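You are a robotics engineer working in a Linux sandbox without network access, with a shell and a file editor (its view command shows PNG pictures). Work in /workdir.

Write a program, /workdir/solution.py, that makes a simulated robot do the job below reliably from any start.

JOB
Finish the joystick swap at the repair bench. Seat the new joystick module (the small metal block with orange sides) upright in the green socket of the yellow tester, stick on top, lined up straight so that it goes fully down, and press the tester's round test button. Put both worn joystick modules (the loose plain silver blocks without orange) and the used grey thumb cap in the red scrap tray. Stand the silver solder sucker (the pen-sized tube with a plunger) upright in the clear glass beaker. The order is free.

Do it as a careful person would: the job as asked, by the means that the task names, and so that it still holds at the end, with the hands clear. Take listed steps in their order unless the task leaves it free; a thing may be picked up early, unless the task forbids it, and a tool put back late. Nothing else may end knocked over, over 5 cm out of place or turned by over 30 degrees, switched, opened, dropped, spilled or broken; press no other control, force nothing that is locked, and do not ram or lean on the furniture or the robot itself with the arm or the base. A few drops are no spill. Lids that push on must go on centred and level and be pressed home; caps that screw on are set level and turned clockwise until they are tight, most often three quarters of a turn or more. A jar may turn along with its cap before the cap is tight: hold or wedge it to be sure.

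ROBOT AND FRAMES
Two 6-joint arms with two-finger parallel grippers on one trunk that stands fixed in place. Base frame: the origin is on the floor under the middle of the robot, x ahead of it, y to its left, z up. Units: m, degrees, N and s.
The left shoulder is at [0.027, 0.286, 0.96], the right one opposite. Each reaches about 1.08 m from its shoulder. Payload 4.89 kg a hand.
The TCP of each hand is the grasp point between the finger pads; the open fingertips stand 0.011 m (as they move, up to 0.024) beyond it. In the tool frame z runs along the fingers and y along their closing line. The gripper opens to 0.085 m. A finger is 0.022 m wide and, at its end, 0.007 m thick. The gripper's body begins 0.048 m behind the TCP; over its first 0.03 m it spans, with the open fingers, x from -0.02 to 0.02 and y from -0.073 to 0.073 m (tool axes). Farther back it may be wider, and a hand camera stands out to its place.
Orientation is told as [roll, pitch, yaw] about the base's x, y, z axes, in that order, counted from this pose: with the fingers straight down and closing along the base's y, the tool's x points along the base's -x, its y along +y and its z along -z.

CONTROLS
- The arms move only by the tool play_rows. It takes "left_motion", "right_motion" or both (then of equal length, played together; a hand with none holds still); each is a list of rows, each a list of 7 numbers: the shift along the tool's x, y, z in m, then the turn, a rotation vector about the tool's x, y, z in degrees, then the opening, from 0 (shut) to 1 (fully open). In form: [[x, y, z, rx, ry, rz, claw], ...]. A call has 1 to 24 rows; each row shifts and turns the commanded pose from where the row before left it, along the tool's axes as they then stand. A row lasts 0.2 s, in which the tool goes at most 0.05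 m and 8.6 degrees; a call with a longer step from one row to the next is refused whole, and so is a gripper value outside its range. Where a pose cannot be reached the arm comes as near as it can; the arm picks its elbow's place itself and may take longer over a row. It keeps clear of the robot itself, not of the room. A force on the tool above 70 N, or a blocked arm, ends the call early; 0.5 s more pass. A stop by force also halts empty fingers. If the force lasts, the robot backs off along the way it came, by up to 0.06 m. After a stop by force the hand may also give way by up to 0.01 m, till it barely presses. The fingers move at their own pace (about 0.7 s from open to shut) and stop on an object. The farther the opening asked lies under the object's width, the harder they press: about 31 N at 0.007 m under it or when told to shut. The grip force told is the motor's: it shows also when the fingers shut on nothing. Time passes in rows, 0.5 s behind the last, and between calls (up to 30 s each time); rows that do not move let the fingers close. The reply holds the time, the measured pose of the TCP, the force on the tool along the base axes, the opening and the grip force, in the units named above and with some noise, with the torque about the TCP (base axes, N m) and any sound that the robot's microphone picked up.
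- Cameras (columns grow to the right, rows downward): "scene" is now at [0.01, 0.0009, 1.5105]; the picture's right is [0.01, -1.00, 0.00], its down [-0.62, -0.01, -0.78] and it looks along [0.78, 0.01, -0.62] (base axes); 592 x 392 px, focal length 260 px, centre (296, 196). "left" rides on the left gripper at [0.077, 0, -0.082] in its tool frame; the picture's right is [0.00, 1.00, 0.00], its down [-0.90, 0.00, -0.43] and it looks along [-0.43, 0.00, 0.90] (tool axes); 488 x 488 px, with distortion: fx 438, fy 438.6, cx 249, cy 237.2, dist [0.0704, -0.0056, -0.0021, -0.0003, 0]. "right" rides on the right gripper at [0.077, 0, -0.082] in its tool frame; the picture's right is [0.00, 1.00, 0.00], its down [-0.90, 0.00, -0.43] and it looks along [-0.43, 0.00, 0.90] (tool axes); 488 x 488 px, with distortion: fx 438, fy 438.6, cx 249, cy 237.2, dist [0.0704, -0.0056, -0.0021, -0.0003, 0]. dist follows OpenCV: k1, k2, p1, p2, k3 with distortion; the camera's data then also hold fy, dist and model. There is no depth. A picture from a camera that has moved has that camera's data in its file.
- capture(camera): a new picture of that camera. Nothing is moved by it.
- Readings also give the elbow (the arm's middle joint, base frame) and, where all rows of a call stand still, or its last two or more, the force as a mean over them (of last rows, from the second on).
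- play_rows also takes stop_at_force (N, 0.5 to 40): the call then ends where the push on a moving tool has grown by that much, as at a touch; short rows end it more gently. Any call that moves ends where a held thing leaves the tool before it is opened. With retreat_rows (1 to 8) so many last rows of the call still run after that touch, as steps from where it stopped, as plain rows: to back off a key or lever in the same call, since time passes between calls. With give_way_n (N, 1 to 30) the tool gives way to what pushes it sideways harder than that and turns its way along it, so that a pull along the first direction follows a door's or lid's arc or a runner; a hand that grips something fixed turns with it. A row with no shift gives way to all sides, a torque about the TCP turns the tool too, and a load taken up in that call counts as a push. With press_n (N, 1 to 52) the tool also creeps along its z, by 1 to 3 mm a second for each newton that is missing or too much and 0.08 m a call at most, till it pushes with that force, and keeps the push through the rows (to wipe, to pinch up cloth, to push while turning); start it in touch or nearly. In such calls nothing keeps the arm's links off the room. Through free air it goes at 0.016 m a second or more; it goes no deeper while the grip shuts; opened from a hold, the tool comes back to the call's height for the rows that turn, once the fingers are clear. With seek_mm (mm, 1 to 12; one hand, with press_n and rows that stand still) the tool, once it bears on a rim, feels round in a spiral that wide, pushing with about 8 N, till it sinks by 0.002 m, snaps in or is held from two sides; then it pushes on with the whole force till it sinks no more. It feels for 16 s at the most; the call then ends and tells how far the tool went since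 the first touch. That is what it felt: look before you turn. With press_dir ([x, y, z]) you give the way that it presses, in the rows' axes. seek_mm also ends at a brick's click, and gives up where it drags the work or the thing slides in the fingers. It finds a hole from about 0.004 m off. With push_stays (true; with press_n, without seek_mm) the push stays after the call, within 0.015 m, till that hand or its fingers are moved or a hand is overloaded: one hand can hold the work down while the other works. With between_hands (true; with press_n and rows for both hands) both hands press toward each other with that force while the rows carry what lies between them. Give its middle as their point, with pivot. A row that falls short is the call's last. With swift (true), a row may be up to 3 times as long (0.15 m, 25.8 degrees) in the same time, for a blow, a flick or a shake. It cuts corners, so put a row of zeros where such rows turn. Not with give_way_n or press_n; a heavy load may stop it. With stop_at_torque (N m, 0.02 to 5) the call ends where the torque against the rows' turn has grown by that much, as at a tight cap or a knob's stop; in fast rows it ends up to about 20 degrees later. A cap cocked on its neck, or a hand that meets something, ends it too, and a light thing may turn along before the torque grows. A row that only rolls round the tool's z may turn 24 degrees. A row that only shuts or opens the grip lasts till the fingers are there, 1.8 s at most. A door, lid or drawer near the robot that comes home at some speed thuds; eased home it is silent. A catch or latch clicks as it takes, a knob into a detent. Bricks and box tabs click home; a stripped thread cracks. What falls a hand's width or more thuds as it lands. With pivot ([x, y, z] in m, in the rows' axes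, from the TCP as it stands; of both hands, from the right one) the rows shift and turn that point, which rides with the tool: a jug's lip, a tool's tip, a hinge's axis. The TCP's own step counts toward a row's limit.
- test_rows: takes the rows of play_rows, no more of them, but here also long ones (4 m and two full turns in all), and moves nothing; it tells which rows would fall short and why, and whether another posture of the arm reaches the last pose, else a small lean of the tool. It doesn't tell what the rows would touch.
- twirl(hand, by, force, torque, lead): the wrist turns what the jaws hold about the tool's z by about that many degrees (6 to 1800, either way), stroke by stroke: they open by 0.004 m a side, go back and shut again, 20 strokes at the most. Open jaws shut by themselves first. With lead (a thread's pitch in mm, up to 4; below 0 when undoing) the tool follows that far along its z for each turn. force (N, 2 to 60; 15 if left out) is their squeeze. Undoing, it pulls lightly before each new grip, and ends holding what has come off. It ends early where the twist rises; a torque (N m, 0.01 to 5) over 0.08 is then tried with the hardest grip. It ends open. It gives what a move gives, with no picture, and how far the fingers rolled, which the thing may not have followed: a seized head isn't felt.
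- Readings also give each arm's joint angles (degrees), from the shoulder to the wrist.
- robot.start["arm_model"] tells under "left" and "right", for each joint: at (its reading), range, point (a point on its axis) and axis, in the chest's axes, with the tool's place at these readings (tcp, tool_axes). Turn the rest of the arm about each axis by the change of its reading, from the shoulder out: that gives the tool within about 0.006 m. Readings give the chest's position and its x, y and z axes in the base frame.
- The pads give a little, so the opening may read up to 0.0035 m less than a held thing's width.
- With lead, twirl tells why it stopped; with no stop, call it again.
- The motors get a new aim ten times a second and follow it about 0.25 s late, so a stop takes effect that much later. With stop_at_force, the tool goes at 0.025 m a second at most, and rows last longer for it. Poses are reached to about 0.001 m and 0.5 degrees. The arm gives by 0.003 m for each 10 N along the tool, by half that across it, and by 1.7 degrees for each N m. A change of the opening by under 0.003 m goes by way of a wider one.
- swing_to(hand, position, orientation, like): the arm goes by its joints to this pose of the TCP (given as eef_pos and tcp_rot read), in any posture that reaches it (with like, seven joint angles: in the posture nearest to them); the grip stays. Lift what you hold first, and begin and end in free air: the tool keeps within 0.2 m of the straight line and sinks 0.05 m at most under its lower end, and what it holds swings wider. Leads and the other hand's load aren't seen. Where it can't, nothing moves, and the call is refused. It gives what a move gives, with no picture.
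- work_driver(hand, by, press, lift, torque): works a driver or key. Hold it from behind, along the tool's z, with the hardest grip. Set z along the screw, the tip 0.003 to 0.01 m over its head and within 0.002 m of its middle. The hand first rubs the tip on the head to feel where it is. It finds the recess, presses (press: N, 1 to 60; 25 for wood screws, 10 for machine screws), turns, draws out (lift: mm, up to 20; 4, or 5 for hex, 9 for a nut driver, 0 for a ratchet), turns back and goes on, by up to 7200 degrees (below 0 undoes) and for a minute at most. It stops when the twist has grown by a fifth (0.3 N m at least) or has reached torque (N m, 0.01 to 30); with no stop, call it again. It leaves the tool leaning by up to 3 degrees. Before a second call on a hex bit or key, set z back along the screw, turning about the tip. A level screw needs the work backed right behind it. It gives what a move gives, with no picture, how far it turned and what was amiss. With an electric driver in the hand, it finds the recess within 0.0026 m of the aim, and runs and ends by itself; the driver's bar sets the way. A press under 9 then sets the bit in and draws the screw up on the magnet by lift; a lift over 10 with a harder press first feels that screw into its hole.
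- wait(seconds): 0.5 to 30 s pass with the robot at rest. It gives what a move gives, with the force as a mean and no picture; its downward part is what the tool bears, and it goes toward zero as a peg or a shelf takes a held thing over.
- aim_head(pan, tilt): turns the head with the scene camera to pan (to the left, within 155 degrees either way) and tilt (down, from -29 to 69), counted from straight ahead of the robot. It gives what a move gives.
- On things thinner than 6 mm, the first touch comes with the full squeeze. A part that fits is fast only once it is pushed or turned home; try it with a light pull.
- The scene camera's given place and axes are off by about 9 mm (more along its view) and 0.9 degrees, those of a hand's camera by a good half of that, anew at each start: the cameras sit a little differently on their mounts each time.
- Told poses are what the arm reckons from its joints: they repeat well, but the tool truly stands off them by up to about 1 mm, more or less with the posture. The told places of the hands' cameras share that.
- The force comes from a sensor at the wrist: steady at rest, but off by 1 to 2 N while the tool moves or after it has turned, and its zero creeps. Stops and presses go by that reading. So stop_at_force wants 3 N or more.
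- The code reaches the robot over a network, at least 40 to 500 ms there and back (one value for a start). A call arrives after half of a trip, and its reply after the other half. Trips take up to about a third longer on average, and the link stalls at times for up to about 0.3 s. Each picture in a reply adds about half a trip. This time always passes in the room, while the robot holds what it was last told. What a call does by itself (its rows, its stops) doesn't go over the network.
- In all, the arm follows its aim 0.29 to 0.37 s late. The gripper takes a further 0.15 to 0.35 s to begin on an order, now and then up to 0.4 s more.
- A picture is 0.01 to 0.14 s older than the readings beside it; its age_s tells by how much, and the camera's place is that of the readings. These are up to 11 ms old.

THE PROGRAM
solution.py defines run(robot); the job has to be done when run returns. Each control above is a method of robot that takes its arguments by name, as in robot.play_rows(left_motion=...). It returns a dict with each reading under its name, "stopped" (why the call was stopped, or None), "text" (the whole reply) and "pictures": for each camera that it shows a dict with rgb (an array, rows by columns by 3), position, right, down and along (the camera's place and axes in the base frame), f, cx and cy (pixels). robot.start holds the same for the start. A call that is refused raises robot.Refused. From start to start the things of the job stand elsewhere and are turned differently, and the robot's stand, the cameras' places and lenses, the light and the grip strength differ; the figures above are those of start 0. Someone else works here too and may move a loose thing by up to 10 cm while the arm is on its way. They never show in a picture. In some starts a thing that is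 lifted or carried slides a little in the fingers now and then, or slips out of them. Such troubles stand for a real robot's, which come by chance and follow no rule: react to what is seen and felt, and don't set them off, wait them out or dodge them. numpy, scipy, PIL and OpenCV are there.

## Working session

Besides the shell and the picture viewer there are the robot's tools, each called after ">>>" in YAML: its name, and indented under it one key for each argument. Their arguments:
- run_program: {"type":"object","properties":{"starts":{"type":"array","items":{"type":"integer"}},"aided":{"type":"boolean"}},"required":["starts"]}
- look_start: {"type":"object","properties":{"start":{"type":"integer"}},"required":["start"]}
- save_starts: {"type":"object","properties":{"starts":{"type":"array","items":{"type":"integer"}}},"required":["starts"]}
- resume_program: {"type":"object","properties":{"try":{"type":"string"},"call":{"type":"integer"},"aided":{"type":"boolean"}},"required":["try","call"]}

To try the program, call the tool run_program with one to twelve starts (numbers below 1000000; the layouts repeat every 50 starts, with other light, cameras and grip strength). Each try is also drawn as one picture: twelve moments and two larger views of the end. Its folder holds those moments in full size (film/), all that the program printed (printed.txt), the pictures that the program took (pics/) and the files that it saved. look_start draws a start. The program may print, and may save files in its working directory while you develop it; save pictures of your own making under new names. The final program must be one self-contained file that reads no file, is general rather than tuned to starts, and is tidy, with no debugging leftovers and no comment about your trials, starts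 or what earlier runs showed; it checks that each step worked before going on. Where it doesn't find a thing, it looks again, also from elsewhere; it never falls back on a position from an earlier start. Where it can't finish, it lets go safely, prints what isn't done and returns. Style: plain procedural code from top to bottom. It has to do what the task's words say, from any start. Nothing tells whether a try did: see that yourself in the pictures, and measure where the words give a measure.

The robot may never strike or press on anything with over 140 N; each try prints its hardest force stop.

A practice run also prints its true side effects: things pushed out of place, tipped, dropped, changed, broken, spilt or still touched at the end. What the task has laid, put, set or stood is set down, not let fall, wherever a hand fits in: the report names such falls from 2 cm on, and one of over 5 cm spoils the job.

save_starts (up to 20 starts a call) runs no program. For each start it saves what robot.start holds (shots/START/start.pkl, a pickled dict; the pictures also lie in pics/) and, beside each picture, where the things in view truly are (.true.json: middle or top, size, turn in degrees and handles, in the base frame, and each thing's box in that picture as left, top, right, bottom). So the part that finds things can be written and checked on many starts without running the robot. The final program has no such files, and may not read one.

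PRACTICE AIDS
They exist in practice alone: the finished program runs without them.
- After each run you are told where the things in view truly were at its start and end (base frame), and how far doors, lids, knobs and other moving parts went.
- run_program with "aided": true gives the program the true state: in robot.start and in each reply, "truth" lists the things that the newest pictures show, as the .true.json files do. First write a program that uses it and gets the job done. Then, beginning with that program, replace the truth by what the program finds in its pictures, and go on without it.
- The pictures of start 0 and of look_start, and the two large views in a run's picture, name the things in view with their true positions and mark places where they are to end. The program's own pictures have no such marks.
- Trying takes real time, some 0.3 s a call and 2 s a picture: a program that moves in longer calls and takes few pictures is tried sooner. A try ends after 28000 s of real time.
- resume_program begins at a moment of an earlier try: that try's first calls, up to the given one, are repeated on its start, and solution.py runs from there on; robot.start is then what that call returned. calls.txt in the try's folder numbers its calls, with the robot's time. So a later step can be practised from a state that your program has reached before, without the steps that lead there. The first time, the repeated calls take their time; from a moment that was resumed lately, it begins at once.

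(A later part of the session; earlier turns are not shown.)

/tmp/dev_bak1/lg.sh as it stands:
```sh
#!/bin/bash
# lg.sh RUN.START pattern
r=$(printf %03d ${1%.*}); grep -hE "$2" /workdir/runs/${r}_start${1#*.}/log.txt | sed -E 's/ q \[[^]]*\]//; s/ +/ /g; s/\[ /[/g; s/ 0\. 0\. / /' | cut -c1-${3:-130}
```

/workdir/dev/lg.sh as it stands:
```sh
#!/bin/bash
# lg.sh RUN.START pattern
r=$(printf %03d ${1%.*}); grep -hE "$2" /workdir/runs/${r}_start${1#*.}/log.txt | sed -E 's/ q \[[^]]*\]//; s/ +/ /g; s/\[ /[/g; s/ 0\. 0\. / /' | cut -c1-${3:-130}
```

>>> run_program:
  starts: [51,59,60,61,69,73,76,82,83,84,86,99]
  aided: true

```text
start 51: the program ran to its end; ended at 392 s after 205 calls; force stops 0; side effects: none; picture: runs/024_start51/film.png
truly, at the start (base frame, m): new joystick module middle [0.607, 0.051, 0.861], turned -96.0 degrees; tester socket top [0.52, 0.158, 0.878], turned -90.0 degrees; drift tester test button middle [0.498, 0.098, 0.88], slid to -0.0 (shut 0.0, open 0.002); worn joystick module middle [0.862, -0.149, 0.866], turned -114.0 degrees; scrap tray top [0.571, -0.144, 0.852], turned -15.0 degrees; worn joystick module middle [0.668, -0.082, 0.857], turned -90.0 degrees; used thumb cap middle [0.444, 0.168, 0.859], turned -163.0 degrees; solder sucker middle [0.808, -0.183, 0.865], turned -82.0 degrees; water beaker middle [0.396, -0.017, 0.897], turned -150.0 degrees; stick drift tester middle [0.52, 0.12, 0.867], turned -90.0 degrees; tweezers middle [0.691, 0.132, 0.853], turned -90.0 degrees; tweezers leg middle [0.696, 0.13, 0.853], turned to -0.0 degrees (shut 0.0, open 4.0); pry tool middle [0.716, 0.145, 0.852], turned -94.0 degrees; scrap tray middle [0.571, -0.144, 0.867], turned -15.0 degrees; solder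 sucker plunger middle [0.698, -0.199, 0.865], slid to -0.0 (shut 0.0, open 0.036)
truly, at the end (base frame, m): new joystick module middle [0.52, 0.158, 0.889], turned -91.0 degrees; tester socket top [0.52, 0.158, 0.878], turned -90.0 degrees; drift tester test button middle [0.498, 0.098, 0.88], slid to -0.0 (shut 0.0, open 0.002); worn joystick module middle [0.545, -0.137, 0.863], turned 166.0 degrees; scrap tray top [0.571, -0.144, 0.852], turned -15.0 degrees; worn joystick module middle [0.572, -0.143, 0.859], turned -105.0 degrees; used thumb cap middle [0.597, -0.149, 0.861], turned -178.0 degrees; solder sucker middle [0.386, -0.02, 0.921], turned -110.0 degrees; water beaker middle [0.396, -0.017, 0.897], turned -150.0 degrees; board brush middle [0.645, 0.6, 0.867], turned -10.0 degrees
truly, parts that move: drift tester test button slides from 0 (shut) to 2 (open) mm: -0 at the start, -0 to 1.4 on the way, -0 at the end; tweezers leg turns from 0 (shut) to 4 (open) degrees: -0 at the start, -0 to -0 on the way, -0 at the end; solder sucker plunger slides from 0 (shut) to 36 (open) mm: -0 at the start, -0 to -0 on the way, -0 at the end; long holder jaw slides from 0 (shut) to 8 (open) mm: 0 at the start, 0 to 0 on the way, 0 at the end; long jaw clamp screw turns from 0 (shut) to 720 (open) degrees: 1.3 at the start, 1.3 to 1.3 on the way, 1.3 at the end; solder sucker release button slides from 0 (shut) to 2 (open) mm: -0 at the start, -0 to -0 on the way, -0 at the end; holder cradle turns from 0 (shut) to 40 (open) degrees: -0 at the start, -0 to -0 on the way, -0 at the end; forceps arm turns from 0 (shut) to 32 (open) degrees: 0 at the start, 0 to 0 on the way, 0 at the end
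The job is done.

start 59: the program ran to its end; ended at 536 s after 244 calls; force stops 0; side effects: none; picture: runs/024_start59/film.png
truly, at the start (base frame, m): new joystick module middle [0.398, -0.046, 0.861], turned -170.0 degrees; tester socket top [0.52, 0.108, 0.878], turned -90.0 degrees; drift tester test button middle [0.498, 0.048, 0.88], slid to -0.0 (shut 0.0, open 0.002); worn joystick module middle [0.862, -0.199, 0.866], turned -114.0 degrees; scrap tray top [0.55, -0.137, 0.852], turned 3.0 degrees; worn joystick module middle [0.668, -0.132, 0.857], turned -90.0 degrees; used thumb cap middle [0.498, 0.171, 0.859], turned -128.0 degrees; solder sucker middle [0.808, -0.233, 0.865], turned -82.0 degrees; water beaker middle [0.369, 0.057, 0.897], turned -93.0 degrees; stick drift tester middle [0.52, 0.07, 0.867], turned -90.0 degrees; scrap tray middle [0.55, -0.137, 0.867], turned 3.0 degrees; solder sucker plunger middle [0.698, -0.249, 0.865], slid to -0.0 (shut 0.0, open 0.036); solder sucker release button middle [0.753, -0.241, 0.876], slid to -0.0 (shut 0.0, open 0.002); tweezers middle [0.691, 0.082, 0.853], turned -90.0 degrees; tweezers leg middle [0.696, 0.08, 0.853], turned to -0.0 degrees (shut 0.0, open 4.0)
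truly, at the end (base frame, m): new joystick module middle [0.521, 0.108, 0.889], turned -89.0 degrees; tester socket top [0.52, 0.108, 0.878], turned -90.0 degrees; drift tester test button middle [0.498, 0.048, 0.88], slid to -0.0 (shut 0.0, open 0.002); worn joystick module middle [0.577, -0.136, 0.863], turned -176.0 degrees; scrap tray top [0.55, -0.137, 0.852], turned 3.0 degrees; worn joystick module middle [0.551, -0.137, 0.859], turned -86.0 degrees; used thumb cap middle [0.525, -0.139, 0.861], turned 147.0 degrees; solder sucker middle [0.362, 0.056, 0.921], turned -83.0 degrees; water beaker middle [0.369, 0.057, 0.897], turned -93.0 degrees; board brush middle [0.645, 0.55, 0.867], turned -10.0 degrees
truly, parts that move: drift tester test button slides from 0 (shut) to 2 (open) mm: -0 at the start, -0 to 1.4 on the way, -0 at the end; solder sucker plunger slides from 0 (shut) to 36 (open) mm: -0 at the start, -0 to -0 on the way, -0 at the end; solder sucker release button slides from 0 (shut) to 2 (open) mm: -0 at the start, -0 to -0 on the way, -0 at the end; tweezers leg turns from 0 (shut) to 4 (open) degrees: -0 at the start, -0 to -0 on the way, -0 at the end; long jaw clamp screw turns from 0 (shut) to 720 (open) degrees: 1.3 at the start, 1.3 to 1.3 on the way, 1.3 at the end; long holder jaw slides from 0 (shut) to 8 (open) mm: 0 at the start, 0 to 0 on the way, 0 at the end; holder cradle turns from 0 (shut) to 40 (open) degrees: -0 at the start, -0 to -0 on the way, -0 at the end; tilt lock knob turns from 0 (shut) to 180 (open) degrees: 0 at the start, 0 to 0 on the way, 0 at the end
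The job is done.

start 60: the program ran to its end; ended at 461 s after 238 calls; force stops 0; side effects: none; picture: runs/024_start60/film.png
truly, at the start (base frame, m): new joystick module middle [0.451, 0.149, 0.861], turned -167.0 degrees; tester socket top [0.52, 0.208, 0.878], turned -90.0 degrees; drift tester test button middle [0.498, 0.148, 0.88], slid to -0.0 (shut 0.0, open 0.002); worn joystick module middle [0.862, -0.099, 0.866], turned -114.0 degrees; scrap tray top [0.567, -0.107, 0.852], turned -101.0 degrees; worn joystick module middle [0.668, -0.032, 0.857], turned -90.0 degrees; used thumb cap middle [0.403, 0.281, 0.859], turned -110.0 degrees; solder sucker middle [0.808, -0.133, 0.865], turned -82.0 degrees; water beaker middle [0.414, -0.136, 0.897], turned 67.0 degrees; stick drift tester middle [0.52, 0.17, 0.867], turned -90.0 degrees; scrap tray middle [0.567, -0.107, 0.867], turned -101.0 degrees; tweezers middle [0.691, 0.182, 0.853], turned -90.0 degrees; tweezers leg middle [0.696, 0.18, 0.853], turned to -0.0 degrees (shut 0.0, open 4.0)
truly, at the end (base frame, m): new joystick module middle [0.52, 0.208, 0.889], turned -90.0 degrees; tester socket top [0.52, 0.208, 0.878], turned -90.0 degrees; worn joystick module middle [0.573, -0.079, 0.863], turned -102.0 degrees; scrap tray top [0.567, -0.107, 0.852], turned -101.0 degrees; worn joystick module middle [0.567, -0.106, 0.859], turned -12.0 degrees; used thumb cap middle [0.564, -0.132, 0.861], turned 154.0 degrees; solder sucker middle [0.408, -0.131, 0.921], turned -105.0 degrees; water beaker middle [0.414, -0.136, 0.897], turned 67.0 degrees; solder sucker plunger middle [0.358, -0.11, 1.019], slid to -0.0 (shut 0.0, open 0.036)
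truly, parts that move: drift tester test button slides from 0 (shut) to 2 (open) mm: -0 at the start, -0 to 1.4 on the way, -0 at the end; tweezers leg turns from 0 (shut) to 4 (open) degrees: -0 at the start, -0 to -0 on the way, -0 at the end; long holder jaw slides from 0 (shut) to 8 (open) mm: 0 at the start, 0 to 0 on the way, 0 at the end; holder cradle turns from 0 (shut) to 40 (open) degrees: -0 at the start, -0 to -0 on the way, -0 at the end; long jaw clamp screw turns from 0 (shut) to 720 (open) degrees: 1.3 at the start, 1.3 to 1.3 on the way, 1.3 at the end; solder sucker plunger slides from 0 (shut) to 36 (open) mm: -0 at the start, -0 to -0 on the way, -0 at the end; solder sucker release button slides from 0 (shut) to 2 (open) mm: -0 at the start, -0 to -0 on the way, -0 at the end; short jaw clamp screw turns from 0 (shut) to 63 (open) degrees: 1.5 at the start, 1.5 to 1.5 on the way, 1.5 at the end
Trouble: the fingers did not get hold of the thumb cap
Trouble: nothing new lies in the tray
The job is done.

start 61: the program ran to its end; ended at 387 s after 207 calls; force stops 0; side effects: none; picture: runs/024_start61/film.png
truly, at the start (base frame, m): new joystick module middle [0.61, 0.195, 0.861], turned -159.0 degrees; tester socket top [0.52, 0.208, 0.878], turned -90.0 degrees; drift tester test button middle [0.498, 0.148, 0.88], slid to -0.0 (shut 0.0, open 0.002); worn joystick module middle [0.862, -0.099, 0.866], turned -114.0 degrees; scrap tray top [0.632, -0.148, 0.852], turned -76.0 degrees; worn joystick module middle [0.668, -0.032, 0.857], turned -90.0 degrees; used thumb cap middle [0.387, 0.252, 0.859], turned -138.0 degrees; solder sucker middle [0.808, -0.133, 0.865], turned -82.0 degrees; water beaker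 middle [0.374, -0.045, 0.897], turned -180.0 degrees; stick drift tester middle [0.52, 0.17, 0.867], turned -90.0 degrees; tweezers middle [0.691, 0.182, 0.853], turned -90.0 degrees; tweezers leg middle [0.696, 0.18, 0.853], turned to -0.0 degrees (shut 0.0, open 4.0); pry tool middle [0.716, 0.195, 0.852], turned -94.0 degrees; controller chassis middle [0.833, 0.05, 0.928], turned -90.0 degrees; scrap tray middle [0.632, -0.148, 0.867], turned -76.0 degrees
truly, at the end (base frame, m): new joystick module middle [0.52, 0.208, 0.889], turned -90.0 degrees; tester socket top [0.52, 0.208, 0.878], turned -90.0 degrees; scrap tray top [0.632, -0.148, 0.852], turned -76.0 degrees; used thumb cap middle [0.64, -0.171, 0.861], turned 116.0 degrees; solder sucker middle [0.364, -0.046, 0.921], turned -108.0 degrees; water beaker middle [0.374, -0.045, 0.897], turned -180.0 degrees
truly, parts that move: drift tester test button slides from 0 (shut) to 2 (open) mm: -0 at the start, -0 to 1.4 on the way, -0 at the end; tweezers leg turns from 0 (shut) to 4 (open) degrees: -0 at the start, -0 to -0 on the way, -0 at the end; holder cradle turns from 0 (shut) to 40 (open) degrees: -0 at the start, -0 to -0 on the way, -0 at the end; long holder jaw slides from 0 (shut) to 8 (open) mm: 0 at the start, 0 to 0 on the way, 0 at the end; long jaw clamp screw turns from 0 (shut) to 720 (open) degrees: 1.3 at the start, 1.3 to 1.3 on the way, 1.3 at the end; solder sucker plunger slides from 0 (shut) to 36 (open) mm: -0 at the start, -0 to -0 on the way, -0 at the end; solder sucker release button slides from 0 (shut) to 2 (open) mm: -0 at the start, -0 to -0 on the way, -0 at the end; short jaw clamp screw turns from 0 (shut) to 63 (open) degrees: 1.5 at the start, 1.5 to 1.5 on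 the way, 1.5 at the end
The job is done.

start 69: the program ran to its end; ended at 479 s after 210 calls; force stops 0; side effects: none; picture: runs/024_start69/film.png
truly, at the start (base frame, m): new joystick module middle [0.617, -0.297, 0.861], turned 136.0 degrees; tester socket top [0.57, 0.108, 0.878], turned -90.0 degrees; drift tester test button middle [0.548, 0.048, 0.88], slid to -0.0 (shut 0.0, open 0.002); worn joystick module middle [0.912, -0.199, 0.866], turned -114.0 degrees; scrap tray top [0.608, -0.138, 0.852], turned -164.0 degrees; worn joystick module middle [0.718, -0.132, 0.857], turned -90.0 degrees; used thumb cap middle [0.49, 0.058, 0.859], turned -107.0 degrees; solder sucker middle [0.858, -0.233, 0.865], turned -82.0 degrees; water beaker middle [0.469, -0.251, 0.897], turned -102.0 degrees; stick drift tester middle [0.57, 0.07, 0.867], turned -90.0 degrees; scrap tray middle [0.608, -0.138, 0.867], turned -164.0 degrees
truly, at the end (base frame, m): new joystick module middle [0.57, 0.107, 0.889], turned -89.0 degrees; tester socket top [0.569, 0.108, 0.878], turned -90.0 degrees; scrap tray top [0.608, -0.138, 0.852], turned -164.0 degrees; used thumb cap middle [0.581, -0.146, 0.861], turned -91.0 degrees; solder sucker middle [0.463, -0.249, 0.921], turned -127.0 degrees; water beaker middle [0.469, -0.251, 0.897], turned -102.0 degrees; solder sucker plunger middle [0.422, -0.214, 1.019], slid to -0.0 (shut 0.0, open 0.036); solder sucker release button middle [0.451, -0.238, 0.975], slid to -0.0 (shut 0.0, open 0.002)
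truly, parts that move: drift tester test button slides from 0 (shut) to 2 (open) mm: -0 at the start, -0 to 1.4 on the way, -0 at the end; tweezers leg turns from 0 (shut) to 4 (open) degrees: -0 at the start, -0 to -0 on the way, -0 at the end; long holder jaw slides from 0 (shut) to 8 (open) mm: 0 at the start, 0 to 0 on the way, 0 at the end; long jaw clamp screw turns from 0 (shut) to 720 (open) degrees: 1.3 at the start, 1.3 to 1.3 on the way, 1.3 at the end; holder cradle turns from 0 (shut) to 40 (open) degrees: -0 at the start, -0 to -0 on the way, -0 at the end; solder sucker plunger slides from 0 (shut) to 36 (open) mm: -0 at the start, -0 to -0 on the way, -0 at the end; solder sucker release button slides from 0 (shut) to 2 (open) mm: -0 at the start, -0 to -0 on the way, -0 at the end; forceps arm turns from 0 (shut) to 32 (open) degrees: 0 at the start, 0 to 0 on the way, 0 at the end
The job is done.

start 73: the program ran to its end; ended at 506 s after 211 calls; force stops 0; side effects: none; picture: runs/024_start73/film.png
truly, at the start (base frame, m): new joystick module middle [0.521, 0.287, 0.861], turned -90.0 degrees; tester socket top [0.47, 0.208, 0.878], turned -90.0 degrees; drift tester test button middle [0.448, 0.148, 0.88], slid to -0.0 (shut 0.0, open 0.002); worn joystick module middle [0.812, -0.099, 0.866], turned -114.0 degrees; scrap tray top [0.436, -0.012, 0.852], turned 87.0 degrees; worn joystick module middle [0.618, -0.032, 0.857], turned -90.0 degrees; used thumb cap middle [0.394, 0.26, 0.859], turned 115.0 degrees; solder sucker middle [0.758, -0.133, 0.865], turned -82.0 degrees; water beaker middle [0.341, 0.117, 0.897], turned -67.0 degrees; stick drift tester middle [0.47, 0.17, 0.867], turned -90.0 degrees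; scrap tray middle [0.436, -0.012, 0.867], turned 87.0 degrees; tweezers middle [0.641, 0.182, 0.853], turned -90.0 degrees; tweezers leg middle [0.646, 0.18, 0.853], turned to -0.0 degrees (shut 0.0, open 4.0); pry tool middle [0.666, 0.195, 0.852], turned -94.0 degrees
truly, at the end (base frame, m): new joystick module middle [0.47, 0.208, 0.889], turned -91.0 degrees; tester socket top [0.47, 0.208, 0.878], turned -90.0 degrees; drift tester test button middle [0.448, 0.148, 0.88], slid to -0.0 (shut 0.0, open 0.002); worn joystick module middle [0.437, 0.013, 0.863], turned -94.0 degrees; scrap tray top [0.436, -0.012, 0.852], turned 87.0 degrees; worn joystick module middle [0.437, -0.012, 0.859], turned -4.0 degrees; used thumb cap middle [0.433, -0.044, 0.861], turned 50.0 degrees; solder sucker middle [0.334, 0.118, 0.922], turned -77.0 degrees; water beaker middle [0.341, 0.117, 0.897], turned -67.0 degrees; board brush middle [0.595, 0.65, 0.867], turned -10.0 degrees; solder sucker plunger middle [0.281, 0.117, 1.02], slid to -0.0 (shut 0.0, open 0.036)
truly, parts that move: drift tester test button slides from 0 (shut) to 2 (open) mm: -0 at the start, -0 to 1.4 on the way, -0 at the end; tweezers leg turns from 0 (shut) to 4 (open) degrees: -0 at the start, -0 to -0 on the way, -0 at the end; long holder jaw slides from 0 (shut) to 8 (open) mm: 0 at the start, 0 to 0 on the way, 0 at the end; long jaw clamp screw turns from 0 (shut) to 720 (open) degrees: 1.3 at the start, 1.3 to 1.3 on the way, 1.3 at the end; holder cradle turns from 0 (shut) to 40 (open) degrees: -0 at the start, -0 to -0 on the way, -0 at the end; short holder jaw slides from 0 (shut) to 1 (open) mm: 0 at the start, 0 to 0 on the way, 0 at the end; solder sucker plunger slides from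 0 (shut) to 36 (open) mm: -0 at the start, -0 to -0 on the way, -0 at the end; solder sucker release button slides from 0 (shut) to 2 (open) mm: -0 at the start, -0 to -0 on the way, -0 at the end
Trouble: the thumb cap left the fingers
Trouble: stopped in row 1 (left hand): the held thing left the tool; the commanded pose is now the measured one
The job is done.

start 76: the program ran to its end; ended at 747 s after 348 calls; force stops 0; side effects: none; picture: runs/024_start76/film.png
truly, at the start (base frame, m): new joystick module middle [0.555, 0.1, 0.861], turned 29.0 degrees; tester socket top [0.47, 0.108, 0.878], turned -90.0 degrees; drift tester test button middle [0.448, 0.048, 0.88], slid to -0.0 (shut 0.0, open 0.002); worn joystick module middle [0.812, -0.199, 0.866], turned -114.0 degrees; scrap tray top [0.528, -0.226, 0.852], turned 173.0 degrees; worn joystick module middle [0.618, -0.132, 0.857], turned -90.0 degrees; used thumb cap middle [0.382, -0.12, 0.859], turned -167.0 degrees; solder sucker middle [0.758, -0.233, 0.865], turned -82.0 degrees; water beaker middle [0.337, -0.262, 0.897], turned 80.0 degrees; stick drift tester middle [0.47, 0.07, 0.867], turned -90.0 degrees; scrap tray middle [0.528, -0.226, 0.867], turned 173.0 degrees
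truly, at the end (base frame, m): new joystick module middle [0.47, 0.108, 0.889], turned -90.0 degrees; tester socket top [0.47, 0.109, 0.878], turned -91.0 degrees; worn joystick module middle [0.502, -0.222, 0.863], turned 172.0 degrees; scrap tray top [0.528, -0.226, 0.852], turned 173.0 degrees; worn joystick module middle [0.529, -0.225, 0.859], turned 173.0 degrees; used thumb cap middle [0.555, -0.229, 0.861], turned 156.0 degrees; solder sucker middle [0.332, -0.254, 0.921], turned -111.0 degrees; water beaker middle [0.337, -0.262, 0.897], turned 80.0 degrees; solder sucker plunger middle [0.288, -0.224, 1.02], slid to -0.0 (shut 0.0, open 0.036); solder sucker release button middle [0.32, -0.242, 0.976], slid to -0.0 (shut 0.0, open 0.002); board brush middle [0.595, 0.55, 0.867], turned -10.0 degrees
truly, parts that move: drift tester test button slides from 0 (shut) to 2 (open) mm: -0 at the start, -0 to 1.3 on the way, -0 at the end; tweezers leg turns from 0 (shut) to 4 (open) degrees: -0 at the start, -0 to -0 on the way, -0 at the end; long jaw clamp screw turns from 0 (shut) to 720 (open) degrees: 1.3 at the start, 1.3 to 1.3 on the way, 1.3 at the end; long holder jaw slides from 0 (shut) to 8 (open) mm: 0 at the start, 0 to 0 on the way, 0 at the end; solder sucker plunger slides from 0 (shut) to 36 (open) mm: -0 at the start, -0 to -0 on the way, -0 at the end; holder cradle turns from 0 (shut) to 40 (open) degrees: -0 at the start, -0 to -0 on the way, -0 at the end; short jaw clamp screw turns from 0 (shut) to 63 (open) degrees: 1.5 at the start, 1.5 to 1.5 on the way, 1.5 at the end; tilt lock knob turns from 0 (shut) to 180 (open) degrees: 0 at the start, 0 to 0 on the way, 0 at the end
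Trouble: the worn module is nowhere to be seen
Trouble: nothing new lies in the tray
The job is done.

start 82: the program ran to its end; ended at 393 s after 202 calls; force stops 0; side effects: none; picture: runs/024_start82/film.png
truly, at the start (base frame, m): new joystick module middle [0.36, 0.007, 0.861], turned -157.0 degrees; tester socket top [0.52, 0.158, 0.878], turned -90.0 degrees; drift tester test button middle [0.498, 0.098, 0.88], slid to -0.0 (shut 0.0, open 0.002); worn joystick module middle [0.862, -0.149, 0.866], turned -114.0 degrees; scrap tray top [0.573, -0.145, 0.852], turned 136.0 degrees; worn joystick module middle [0.668, -0.082, 0.857], turned -90.0 degrees; used thumb cap middle [0.579, -0.045, 0.859], turned -65.0 degrees; solder sucker middle [0.808, -0.183, 0.865], turned -82.0 degrees; water beaker middle [0.445, -0.112, 0.897], turned 9.0 degrees; stick drift tester middle [0.52, 0.12, 0.867], turned -90.0 degrees; tweezers middle [0.691, 0.132, 0.853], turned -90.0 degrees; tweezers leg middle [0.696, 0.13, 0.853], turned to -0.0 degrees (shut 0.0, open 4.0); pry tool middle [0.716, 0.145, 0.852], turned -94.0 degrees; scrap tray middle [0.573, -0.145, 0.867], turned 136.0 degrees; case screw middle [0.817, 0.263, 0.853], turned -3.0 degrees; screw tray middle [0.824, 0.252, 0.854], turned -90.0 degrees
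truly, at the end (base frame, m): new joystick module middle [0.52, 0.158, 0.889], turned -90.0 degrees; tester socket top [0.52, 0.158, 0.878], turned -90.0 degrees; worn joystick module middle [0.555, -0.128, 0.863], turned 136.0 degrees; scrap tray top [0.573, -0.145, 0.852], turned 136.0 degrees; worn joystick module middle [0.574, -0.146, 0.859], turned 136.0 degrees; used thumb cap middle [0.595, -0.167, 0.861], turned 176.0 degrees; solder sucker middle [0.44, -0.111, 0.921], turned -107.0 degrees; water beaker middle [0.446, -0.112, 0.897], turned 9.0 degrees; board brush middle [0.645, 0.6, 0.867], turned -10.0 degrees
truly, parts that move: drift tester test button slides from 0 (shut) to 2 (open) mm: -0 at the start, -0 to 1.4 on the way, -0 at the end; tweezers leg turns from 0 (shut) to 4 (open) degrees: -0 at the start, -0 to -0 on the way, -0 at the end; holder cradle turns from 0 (shut) to 40 (open) degrees: -0 at the start, -0 to -0 on the way, -0 at the end; long jaw clamp screw turns from 0 (shut) to 720 (open) degrees: 1.3 at the start, 1.3 to 1.3 on the way, 1.3 at the end; long holder jaw slides from 0 (shut) to 8 (open) mm: 0 at the start, 0 to 0 on the way, 0 at the end; solder sucker plunger slides from 0 (shut) to 36 (open) mm: -0 at the start, -0 to -0 on the way, -0 at the end; solder sucker release button slides from 0 (shut) to 2 (open) mm: -0 at the start, -0 to -0 on the way, -0 at the end; forceps arm turns from 0 (shut) to 32 (open) degrees: 0 at the start, 0 to 0 on the way, -0 at the end
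The job is done.

start 83: the program ran to its end; ended at 400 s after 214 calls; force stops 0; side effects: none; picture: runs/024_start83/film.png
truly, at the start (base frame, m): new joystick module middle [0.681, -0.068, 0.861], turned -45.0 degrees; tester socket top [0.52, 0.208, 0.878], turned -90.0 degrees; drift tester test button middle [0.498, 0.148, 0.88], slid to -0.0 (shut 0.0, open 0.002); worn joystick module middle [0.862, -0.099, 0.866], turned -114.0 degrees; scrap tray top [0.615, -0.178, 0.852], turned 176.0 degrees; worn joystick module middle [0.668, -0.032, 0.857], turned -90.0 degrees; used thumb cap middle [0.37, 0.135, 0.859], turned -103.0 degrees; solder sucker middle [0.808, -0.133, 0.865], turned -82.0 degrees; water beaker middle [0.497, -0.186, 0.897], turned -84.0 degrees; scrap tray middle [0.615, -0.178, 0.867], turned 176.0 degrees; solder sucker plunger middle [0.698, -0.149, 0.865], slid to -0.0 (shut 0.0, open 0.036); stick drift tester middle [0.52, 0.17, 0.867], turned -90.0 degrees; solder sucker release button middle [0.753, -0.141, 0.876], slid to -0.0 (shut 0.0, open 0.002); forceps arm middle [0.799, -0.181, 0.857], turned to 0.0 degrees (shut 0.0, open 32.0); ring forceps middle [0.811, -0.162, 0.857], turned -90.0 degrees
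truly, at the end (base frame, m): tester socket top [0.52, 0.209, 0.878], turned -90.0 degrees; worn joystick module middle [0.589, -0.175, 0.863], turned 177.0 degrees; scrap tray top [0.615, -0.178, 0.852], turned 176.0 degrees; worn joystick module middle [0.614, -0.178, 0.859], turned -94.0 degrees; used thumb cap middle [0.64, -0.18, 0.861], turned -150.0 degrees; solder sucker middle [0.489, -0.186, 0.921], turned -128.0 degrees; water beaker middle [0.497, -0.186, 0.897], turned -84.0 degrees; solder sucker plunger middle [0.443, -0.158, 1.02], slid to -0.0 (shut 0.0, open 0.036); solder sucker release button middle [0.474, -0.179, 0.976], slid to -0.0 (shut 0.0, open 0.002)
truly, parts that move: drift tester test button slides from 0 (shut) to 2 (open) mm: -0 at the start, -0 to 1.3 on the way, -0 at the end; solder sucker plunger slides from 0 (shut) to 36 (open) mm: -0 at the start, -0 to -0 on the way, -0 at the end; solder sucker release button slides from 0 (shut) to 2 (open) mm: -0 at the start, -0 to -0 on the way, -0 at the end; forceps arm turns from 0 (shut) to 32 (open) degrees: 0 at the start, 0 to 0 on the way, 0 at the end; tweezers leg turns from 0 (shut) to 4 (open) degrees: -0 at the start, -0 to -0 on the way, -0 at the end; holder cradle turns from 0 (shut) to 40 (open) degrees: -0 at the start, -0 to -0 on the way, -0 at the end; long holder jaw slides from 0 (shut) to 8 (open) mm: 0 at the start, 0 to 0 on the way, 0 at the end; long jaw clamp screw turns from 0 (shut) to 720 (open) degrees: 1.3 at the start, 1.3 to 1.3 on the way, 1.3 at the end
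The job is done.

start 84: the program ran to its end; ended at 450 s after 238 calls; force stops 0; side effects: none; picture: runs/024_start84/film.png
truly, at the start (base frame, m): new joystick module middle [0.432, -0.001, 0.861], turned -53.0 degrees; tester socket top [0.57, 0.158, 0.878], turned -90.0 degrees; drift tester test button middle [0.548, 0.098, 0.88], slid to -0.0 (shut 0.0, open 0.002); worn joystick module middle [0.912, -0.149, 0.866], turned -114.0 degrees; scrap tray top [0.674, -0.169, 0.852], turned -106.0 degrees; worn joystick module middle [0.718, -0.082, 0.857], turned -90.0 degrees; used thumb cap middle [0.494, 0.199, 0.859], turned -142.0 degrees; solder sucker middle [0.858, -0.183, 0.865], turned -82.0 degrees; water beaker middle [0.487, -0.179, 0.897], turned 103.0 degrees; stick drift tester middle [0.57, 0.12, 0.867], turned -90.0 degrees; scrap tray middle [0.674, -0.169, 0.867], turned -106.0 degrees
truly, at the end (base frame, m): new joystick module middle [0.57, 0.158, 0.889], turned -90.0 degrees; tester socket top [0.57, 0.158, 0.878], turned -90.0 degrees; worn joystick module middle [0.681, -0.142, 0.863], turned -105.0 degrees; scrap tray top [0.674, -0.169, 0.852], turned -106.0 degrees; worn joystick module middle [0.675, -0.168, 0.859], turned -105.0 degrees; used thumb cap middle [0.667, -0.196, 0.861], turned -100.0 degrees; solder sucker middle [0.48, -0.175, 0.922], turned -122.0 degrees; water beaker middle [0.488, -0.179, 0.897], turned 103.0 degrees; solder sucker plunger middle [0.435, -0.148, 1.02], slid to -0.0 (shut 0.0, open 0.036); solder sucker release button middle [0.466, -0.167, 0.976], slid to -0.0 (shut 0.0, open 0.002)
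truly, parts that move: drift tester test button slides from 0 (shut) to 2 (open) mm: -0 at the start, -0 to 1.4 on the way, -0 at the end; tweezers leg turns from 0 (shut) to 4 (open) degrees: -0 at the start, -0 to -0 on the way, -0 at the end; long jaw clamp screw turns from 0 (shut) to 720 (open) degrees: 1.3 at the start, 1.3 to 1.3 on the way, 1.3 at the end; holder cradle turns from 0 (shut) to 40 (open) degrees: -0 at the start, -0 to -0 on the way, -0 at the end; solder sucker plunger slides from 0 (shut) to 36 (open) mm: -0 at the start, -0 to -0 on the way, -0 at the end; solder sucker release button slides from 0 (shut) to 2 (open) mm: -0 at the start, -0 to -0 on the way, -0 at the end; forceps arm turns from 0 (shut) to 32 (open) degrees: 0 at the start, 0 to 0 on the way, 0 at the end; chip puller arm turns from 0 (shut) to 15 (open) degrees: -0 at the start, -0 to -0 on the way, -0 at the end
Trouble: the fingers did not get hold of the thumb cap
Trouble: nothing new lies in the tray
The job is done.

start 86: the program ran to its end; ended at 412 s after 211 calls; force stops 0; side effects: none; picture: runs/024_start86/film.png
truly, at the start (base frame, m): new joystick module middle [0.631, 0.063, 0.861], turned -177.0 degrees; tester socket top [0.52, 0.208, 0.878], turned -90.0 degrees; drift tester test button middle [0.498, 0.148, 0.88], slid to -0.0 (shut 0.0, open 0.002); worn joystick module middle [0.862, -0.099, 0.866], turned -114.0 degrees; scrap tray top [0.575, -0.175, 0.852], turned 7.0 degrees; worn joystick module middle [0.668, -0.032, 0.857], turned -90.0 degrees; used thumb cap middle [0.486, 0.06, 0.859], turned 10.0 degrees; solder sucker middle [0.808, -0.133, 0.865], turned -82.0 degrees; water beaker middle [0.489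, -0.057, 0.897], turned -38.0 degrees; stick drift tester middle [0.52, 0.17, 0.867], turned -90.0 degrees; tweezers middle [0.691, 0.182, 0.853], turned -90.0 degrees; tweezers leg middle [0.696, 0.18, 0.853], turned to -0.0 degrees (shut 0.0, open 4.0); pry tool middle [0.716, 0.195, 0.852], turned -94.0 degrees; scrap tray middle [0.575, -0.175, 0.867], turned 7.0 degrees
truly, at the end (base frame, m): new joystick module middle [0.52, 0.208, 0.889], turned -91.0 degrees; tester socket top [0.52, 0.208, 0.878], turned -90.0 degrees; worn joystick module middle [0.603, -0.17, 0.863], turned -173.0 degrees; scrap tray top [0.575, -0.175, 0.852], turned 7.0 degrees; worn joystick module middle [0.575, -0.175, 0.859], turned -83.0 degrees; used thumb cap middle [0.551, -0.179, 0.861], turned -28.0 degrees; solder sucker middle [0.485, -0.048, 0.921], turned -105.0 degrees; water beaker middle [0.489, -0.057, 0.897], turned -38.0 degrees
truly, parts that move: drift tester test button slides from 0 (shut) to 2 (open) mm: -0 at the start, -0 to 1.5 on the way, -0 at the end; tweezers leg turns from 0 (shut) to 4 (open) degrees: -0 at the start, -0 to -0 on the way, -0 at the end; holder cradle turns from 0 (shut) to 40 (open) degrees: -0 at the start, -0 to -0 on the way, -0 at the end; long holder jaw slides from 0 (shut) to 8 (open) mm: 0 at the start, 0 to 0 on the way, 0 at the end; long jaw clamp screw turns from 0 (shut) to 720 (open) degrees: 1.3 at the start, 1.3 to 1.3 on the way, 1.3 at the end; solder sucker plunger slides from 0 (shut) to 36 (open) mm: -0 at the start, -0 to -0 on the way, -0 at the end; solder sucker release button slides from 0 (shut) to 2 (open) mm: -0 at the start, -0 to -0 on the way, -0 at the end; short jaw clamp screw turns from 0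 (shut) to 63 (open) degrees: 1.5 at the start, 1.5 to 1.5 on the way, 1.5 at the end
The job is done.

start 99: the program ran to its end; ended at 445 s after 229 calls; force stops 0; side effects: none; picture: runs/024_start99/film.png
truly, at the start (base frame, m): new joystick module middle [0.552, 0.274, 0.861], turned -11.0 degrees; tester socket top [0.52, 0.208, 0.878], turned -90.0 degrees; drift tester test button middle [0.498, 0.148, 0.88], slid to -0.0 (shut 0.0, open 0.002); worn joystick module middle [0.862, -0.099, 0.866], turned -114.0 degrees; scrap tray top [0.616, -0.132, 0.852], turned 121.0 degrees; worn joystick module middle [0.668, -0.032, 0.857], turned -90.0 degrees; used thumb cap middle [0.373, 0.004, 0.859], turned -177.0 degrees; solder sucker middle [0.808, -0.133, 0.865], turned -82.0 degrees; water beaker middle [0.533, 0.046, 0.897], turned 13.0 degrees; stick drift tester middle [0.52, 0.17, 0.867], turned -90.0 degrees; scrap tray middle [0.616, -0.132, 0.867], turned 121.0 degrees; solder sucker plunger middle [0.698, -0.149, 0.865], slid to -0.0 (shut 0.0, open 0.036); tweezers middle [0.691, 0.182, 0.853], turned -90.0 degrees; tweezers leg middle [0.696, 0.18, 0.853], turned to -0.0 degrees (shut 0.0, open 4.0); pry tool middle [0.716, 0.195, 0.852], turned -94.0 degrees; solder sucker release button middle [0.753, -0.141, 0.876], slid to -0.0 (shut 0.0, open 0.002)
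truly, at the end (base frame, m): new joystick module middle [0.52, 0.208, 0.889], turned -91.0 degrees; tester socket top [0.52, 0.208, 0.878], turned -90.0 degrees; drift tester test button middle [0.498, 0.148, 0.88], slid to -0.0 (shut 0.0, open 0.002); worn joystick module middle [0.604, -0.109, 0.863], turned 120.0 degrees; scrap tray top [0.616, -0.132, 0.852], turned 121.0 degrees; worn joystick module middle [0.615, -0.13, 0.859], turned 121.0 degrees; used thumb cap middle [0.618, -0.165, 0.861], turned 84.0 degrees; solder sucker middle [0.532, 0.054, 0.922], turned -124.0 degrees; water beaker middle [0.534, 0.045, 0.897], turned 13.0 degrees
truly, parts that move: drift tester test button slides from 0 (shut) to 2 (open) mm: -0 at the start, -0 to 1.4 on the way, -0 at the end; solder sucker plunger slides from 0 (shut) to 36 (open) mm: -0 at the start, -0 to -0 on the way, -0 at the end; tweezers leg turns from 0 (shut) to 4 (open) degrees: -0 at the start, -0 to -0 on the way, -0 at the end; solder sucker release button slides from 0 (shut) to 2 (open) mm: -0 at the start, -0 to -0 on the way, -0 at the end; long holder jaw slides from 0 (shut) to 8 (open) mm: 0 at the start, 0 to 0 on the way, 0 at the end; holder cradle turns from 0 (shut) to 40 (open) degrees: -0 at the start, -0 to -0 on the way, -0 at the end; long jaw clamp screw turns from 0 (shut) to 720 (open) degrees: 1.3 at the start, 1.3 to 1.3 on the way, 1.3 at the end; short jaw clamp screw turns from 0 (shut) to 63 (open) degrees: 1.5 at the start, 1.5 to 1.5 on the way, 1.5 at the end
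Trouble: the thumb cap left the fingers
Trouble: stopped in row 1 (right hand): the held thing left the tool; the commanded pose is now the measured one
The job is done.
```

```bash
cd /workdir/dev; for s in 73 99; do echo "== $s"; n=$(grep -nE 'left the fingers' ../runs/024_start$s/log.txt | head -1 | cut -d: -f1); sed -n "$((n-12)),$((n+4))p" ../runs/024_start$s/log.txt | sed -E 's/ q \[[^]]*\]//; s/ +/ /g' | cut -c1-220; done; for s in 60 84; do echo "== $s"; ./lg.sh 24.$s 'TRUTH used|Trouble'; done; for s in 61 69 83; do echo "== $s"; ./lg.sh 24.$s 'TRUTH (worn|new)' | tail -6; done; echo == 76; ./lg.sh 24.76 'TRUTH worn|finds_in worn module -> \(\(|locate worn|Trouble' 200
```

```text
== 73
106 capture left ['look_from', 'look_around', 'examine', 'scrap']
107 play_rows 229.6 left 2 [0.4513, 0.2899, 1.0641] [0.0, 25.7, -4.2] F [1.5, -1.4, -0.5] w 0.0851 
108 capture left ['look_from', 'look_around', 'examine', 'scrap']
> clearest -> [ 0.394 0.26 0.8839 0. 0. -15. ] 0.02345
109 play_rows 235.3 left 5 [0.3939, 0.2593, 1.0106] [0.0, 0.1, -15.0] F [0.3, 0.0, -0.3] w 0.0485 
110 play_rows 237.0 left 3 [0.3942, 0.2591, 0.9241] [0.0, 0.0, -15.0] F [0.2, -0.6, 0.2] w 0.0485 
111 play_rows 242.2 left 21 4.0 [0.3945, 0.2595, 0.8844] [0.1, 0.0, -15.0] F [0.6, 1.1, 0.5] w 0.0485 
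112 play_rows 244.3 left 2 [0.3945, 0.2595, 0.8844] [0.1, -0.1, -15.0] F [-0.1, 0.1, 0.2] w 0.0173 
> clearest -> [ 0.4344 -0.039 0.8839 0. 0. -93.8141] 0.01142
113 play_rows 246.4 left 5 [0.3938, 0.2595, 0.9992] [0.0, 0.0, -15.0] F [0.0, 0.2, -0.8] w 0.0173 
114 play_rows 250.2 left 13 [0.4349, -0.0395, 0.9992] [0.0, -0.3, -93.7] F [2.2, 0.6, 2.4] w 0.0173 
115 play_rows 251.8 left 3 [0.4351, -0.0397, 0.9294] [0.0, 0.0, -93.6] F [1.1, 0.0, 2.8] w 0.0 
Trouble: the thumb cap left the fingers
116 play_rows 253.1 left 3 [0.4351, -0.0396, 0.9293] [0.0, 0.0, -93.6] F [1.4, 0.4, 2.5] w 0.0 stopped in row 1 (left hand): the held thing left the tool; the commanded pose is now the measured one
Trouble: stopped in row 1 (left hand): the held thing left the tool; the commanded pose is now the measured one
117 play_rows 254.7 left 3 [0.4351, -0.0397, 1.01] [0.0, -0.1, -93.6] F [2.4, 0.4, 1.6] w 0.0 
118 play_rows 259.0 left 15 [0.3487, 0.5183, 1.1985] [-0.1, -0.3, -0.1] F [-0.2, 0.4, -0.3] w 0.0 
== 99
113 play_rows 198.8 left 2 [0.4374, -0.0016, 1.0634] [-0.3, 25.7, -38.1] F [0.9, 0.1, -0.8] w 0.0852 
114 capture left ['look_from', 'look_around', 'examine', 'scrap']
115 play_rows 206.1 left 14 [0.3494, 0.5202, 1.2003] [-0.3, 0.0, -0.2] F [0.3, 1.2, 0.5] w 0.0852 
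> clearest -> [ 0.373 0.004 0.8819 0. 0. 45. ] 0.04773
116 play_rows 210.4 right 14 [0.3765, 0.0042, 1.0132] [0.1, -0.2, 44.5] F [0.4, 1.8, -0.7] w 0.0485 
117 play_rows 212.1 right 1 [0.373, 0.0053, 1.0099] [0.0, -0.2, 44.5] F [0.8, 1.5, -0.5] w 0.0485 
118 play_rows 213.3 right 3 [0.3734, 0.0054, 0.9219] [0.0, -0.2, 44.5] F [1.3, 1.8, -0.5] w 0.0485 
119 play_rows 218.2 right 21 4.0 [0.3733, 0.0052, 0.8826] [0.1, -0.2, 44.5] F [-0.2, 0.0, 0.6] w 0.0479 
120 play_rows 219.9 right 2 [0.3733, 0.0052, 0.8826] [0.1, -0.2, 44.5] F [-0.1, -0.1, 0.2] w 0.0163 
> clearest -> [ 0.6297 -0.1553 0.8819 0. 0. -59.2645] 0.009916
121 play_rows 221.5 right 5 [0.3729, 0.0045, 0.9971] [0.0, -0.1, 44.5] F [-0.8, -0.1, -1.0] w 0.0163 
122 play_rows 225.0 right 14 [0.629, -0.1562, 0.9972] [0.0, 0.3, -59.8] F [-2.4, -3.5, 1.4] w 0.0 ['heard: thud'] 
Trouble: the thumb cap left the fingers
123 play_rows 225.8 right 1 [0.629, -0.1564, 0.9972] [0.1, 0.2, -59.7] F [-1.5, -4.6, 0.9] w 0.0 stopped in row 1 (right hand): the held thing left the tool; the commanded pose is now the measured one
Trouble: stopped in row 1 (right hand): the held thing left the tool; the commanded pose is now the measured one
124 play_rows 226.7 right 1 [0.6286, -0.1563, 1.0094] [0.1, 0.2, -59.7] F [-2.2, -4.1, 0.6] w 0.0 
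125 play_rows 229.9 right 13 [0.347, -0.5196, 1.1977] [0.6, -0.1, -0.2] F [0.0, -2.1, 0.0] w 0.0 
== 60
TRUTH used thumb cap [0.403 0.281 0.859] -110.0 0
Trouble: the fingers did not get hold of the thumb cap
TRUTH used thumb cap [0.465 0.305 0.859] -104.0 0
Trouble: nothing new lies in the tray
TRUTH used thumb cap [0.564 -0.132 0.904] 154.0 0 inhand [-0.0018 0.0012 -0.0234]
TRUTH used thumb cap [0.564 -0.132 0.861] 154.0 0
== 84
TRUTH used thumb cap [0.494 0.199 0.859] -142.0 0
Trouble: the fingers did not get hold of the thumb cap
TRUTH used thumb cap [0.548 0.274 0.859] -129.0 0
Trouble: nothing new lies in the tray
TRUTH used thumb cap [0.667 -0.196 0.904] -100.0 0 inhand [-0.0006 0.0002 -0.0253]
TRUTH used thumb cap [0.667 -0.196 0.861] -100.0 0
== 61
TRUTH new joystick module [0.521 0.208 0.899] -90.0 1 inhand [-0.0016 -0.0001 -0.0231]
TRUTH new joystick module [0.52 0.208 0.889] -90.0 0
TRUTH worn joystick module0.021 [0.626 -0.123 0.912] -75.0 179 inhand [-0.002 -0.0001 -0.0192]
TRUTH worn joystick module0.021 [0.626 -0.123 0.863] -75.0 180
TRUTH worn joystick module0.019 [0.632 -0.147 0.9 ] 106.0 92 inhand [0.0002 -0.0002 -0.0227]
TRUTH worn joystick module0.019 [0.632 -0.147 0.859] 106.0 90
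== 69
TRUTH new joystick module [0.57 0.108 0.9 ] -89.0 0 inhand [-0.0014 -0.0005 -0.0219]
TRUTH new joystick module [0.57 0.107 0.889] -89.0 0
TRUTH worn joystick module0.021 [0.636 -0.13 0.911] -164.0 178 inhand [0.0017 -0.0003 -0.0229]
TRUTH worn joystick module0.021 [0.635 -0.129 0.863] -164.0 180
TRUTH worn joystick module0.019 [0.608 -0.138 0.902] -75.0 90 inhand [-0.0001 -0.0004 -0.0207]
TRUTH worn joystick module0.019 [0.608 -0.138 0.859] -74.0 90
== 83
TRUTH new joystick module [0.522 0.207 0.898] -90.0 2 inhand [0.0031 0.0002 -0.0247]
TRUTH new joystick module [0.52 0.208 0.889] -89.0 0
TRUTH worn joystick module0.021 [0.589 -0.175 0.91 ] 177.0 178 inhand [0.0008 -0.0001 -0.0205]
TRUTH worn joystick module0.021 [0.589 -0.175 0.863] 177.0 180
TRUTH worn joystick module0.019 [0.615 -0.178 0.902] -94.0 90 inhand [-0.0003 -0.0002 -0.0198]
TRUTH worn joystick module0.019 [0.614 -0.178 0.859] -94.0 90
== 76
TRUTH worn joystick module0.021 [0.812 -0.199 0.866] -114.0 180
TRUTH worn joystick module0.019 [0.618 -0.132 0.857] -90.0 90
> finds_in worn module -> (([0.6115 -0.1343 0.8633 -2.1309] 2.822)) 
> finds_in worn module -> (([0.6114 -0.1346 0.8633 1.5599] 2.893) ([0.3505 -0.277 0.8633 0. 0. 0.1321] 2.583)) 
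> finds_in worn module -> (([0.6132 -0.1322 0.8633 -0.3205] 2.707) ([0.8095 -0.048 0.8633 0. 0. 2.3783] 1.922)) 
> finds_in worn module -> (([0.8156 -0.2019 0.8633 -23.054 ] 4.128) ([0.6177 -0.1329 0.8633 0. 0. -0.6531] 2.997) ([0.806 -0.1015 0.8633 0. 0. 36.7844] 0.7621)) 
> finds_in worn module -> (([0.8148 -0.2015 0.8633 -26.6579] 4.09)) 
> finds_in worn module -> (([0.8122 -0.1997 0.8633 -25.8889] 4.357)) 
> locate worn module -> ([0.8122 -0.1997 0.8633 -25.8889] .) 
TRUTH worn joystick module0.021 [0.502 -0.222 0.912] 172.0 178 inhand [0.001 -0.0003 -0.0209]
TRUTH worn joystick module0.021 [0.502 -0.222 0.863] 172.0 180
> finds_in worn module -> (([0.6115 -0.1343 0.8633 -2.1309] 2.822)) 
> finds_in worn module -> (([0.6114 -0.1346 0.8633 1.5599] 2.893) ([0.3505 -0.277 0.8633 0. 0. 0.1321] 2.583)) 
> finds_in worn module -> (([0.6132 -0.1322 0.8633 -0.3205] 2.707) ([0.8095 -0.048 0.8633 0. 0. 2.3783] 1.922)) 
> finds_in worn module -> (([0.8156 -0.2019 0.8633 -23.054 ] 4.128) ([0.6177 -0.1329 0.8633 0. 0. -0.6531] 2.997) ([0.806 -0.1015 0.8633 0. 0. 36.7844] 0.7621)) 
> finds_in worn module -> (([0.8148 -0.2015 0.8633 -26.6579] 4.09)) 
> finds_in worn module -> (([0.7691 -0.0642 0.8633 5.0977] 4.79) ([0.6177 -0.1319 0.8633 0. 0. -0.6685] 2.949)) 
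> finds_in worn module -> (([0.6165 -0.1325 0.8633 -1.2399] 2.931)) 
> finds_in worn module -> (([0.7634 0.0687 0.8633 29.5883] 0.783)) 
> finds_in worn module -> (([0.769 -0.064 0.8633 2.6939] 5.146) ([0.6175 -0.1325 0.8633 0. 0. -0.1915] 2.895)) 
> finds_in worn module -> (([0.822 -0.2228 0.8633 5.5438] 1.589)) 
> finds_in worn module -> (([0.8331 0.0158 0.8633 -6.8854] 2.217) ([0.786 -0. 0.8633 0. 0. -36.0069] 1)) 
> finds_in worn module -> (([0.612 -0.133 0.8633 -1.6483] 2.795) ([0.3985 -0.2115 0.8633 0. 0. 8.9673] 0.7678)) 
> finds_in worn module -> (([0.617 -0.1317 0.8633 0.2703] 2.95)) 
> finds_in worn module -> (([0.6185 -0.133 0.8633 -0.0296] 2.875)) 
> finds_in worn module -> (([0.7696 -0.0642 0.8633 4.5819] 4.803) ([0.618 -0.1327 0.8633 0. 0. 0.6535] 3.069)) 
> finds_in worn module -> (([0.8211 -0.2262 0.8633 7.6193] 1.688)) 
> finds_in worn module -> (([0.3758 -0.2919 0.8633 0.4243] 0.7601)) 
> finds_in worn module -> (([0.4268 -0.3324 0.8633 -1.7489] 2.289)) 
> finds_in worn module -> (([0.4588 -0.3564 0.8633 -5.6873] 2.227)) 
> finds_in worn module -> (([0.6106 -0.1336 0.8633 -2.8456] 2.707)) 
> finds_in worn module -> (([0.612 -0.1355 0.8633 1.9612] 2.97) ([0.351 -0.2765 0.8633 0. 0. 0.8996] 2.721) ([0.3765 -0.2912 0.8633 0. 0. -9.2981] 0.9333)) 
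> finds_in worn module -> (([0.6156 -0.1306 0.8633 0.2058] 2.672) ([0.809 -0.0475 0.8633 0. 0. 2.4287] 1.836) ([0.5505 -0.15 0.8633 0. 0. -7.0648] 0.823)) 
> finds_in worn module -> (([0.6176 -0.1331 0.8633 -0.1374] 3.04) ([0.8078 -0.1006 0.8633 0. 0. 12.6221] 0.8665)) 
> finds_in worn module -> (([0.7696 -0.062 0.8633 4.851 ] 4.79) ([0.6176 -0.1321 0.8633 0. 0. -0.3826] 2.911)) 
Trouble: the worn module is nowhere to be seen
Trouble: nothing new lies in the tray
> finds_in worn module -> (([0.6106 -0.1336 0.8633 -2.8456] 2.707)) 
> finds_in worn module -> (([0.612 -0.1355 0.8633 1.9612] 2.97) ([0.351 -0.2765 0.8633 0. 0. 0.8996] 2.721) ([0.3765 -0.2912 0.8633 0. 0. -9.2981] 0.9333)) 
> finds_in worn module -> (([0.6156 -0.1306 0.8633 0.2058] 2.672) ([0.809 -0.0475 0.8633 0. 0. 2.4287] 1.836) ([0.5505 -0.15 0.8633 0. 0. -7.0648] 0.823)) 
> finds_in worn module -> (([0.6176 -0.1331 0.8633 -0.1374] 3.04) ([0.8078 -0.1006 0.8633 0. 0. 12.6221] 0.8665)) 
> finds_in worn module -> (([0.7692 -0.0644 0.8633 -0.0405] 4.877) ([0.6176 -0.1321 0.8633 0. 0. -0.6443] 3.027)) 
> finds_in worn module -> (([0.616 -0.133 0.8633 0.3369] 2.876)) 
> finds_in worn module -> (([0.7634 0.0684 0.8633 28.494 ] 0.7553)) 
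> finds_in worn module -> (([0.6175 -0.133 0.8633 -0.3345] 2.989)) 
> locate worn module -> ([0.6175 -0.133 0.8633 -0.3345] .) 
TRUTH worn joystick module0.019 [0.529 -0.225 0.902] 173.0 89 inhand [0.0008 0.0005 -0.0196]
TRUTH worn joystick module0.019 [0.529 -0.225 0.859] 173.0 90
```

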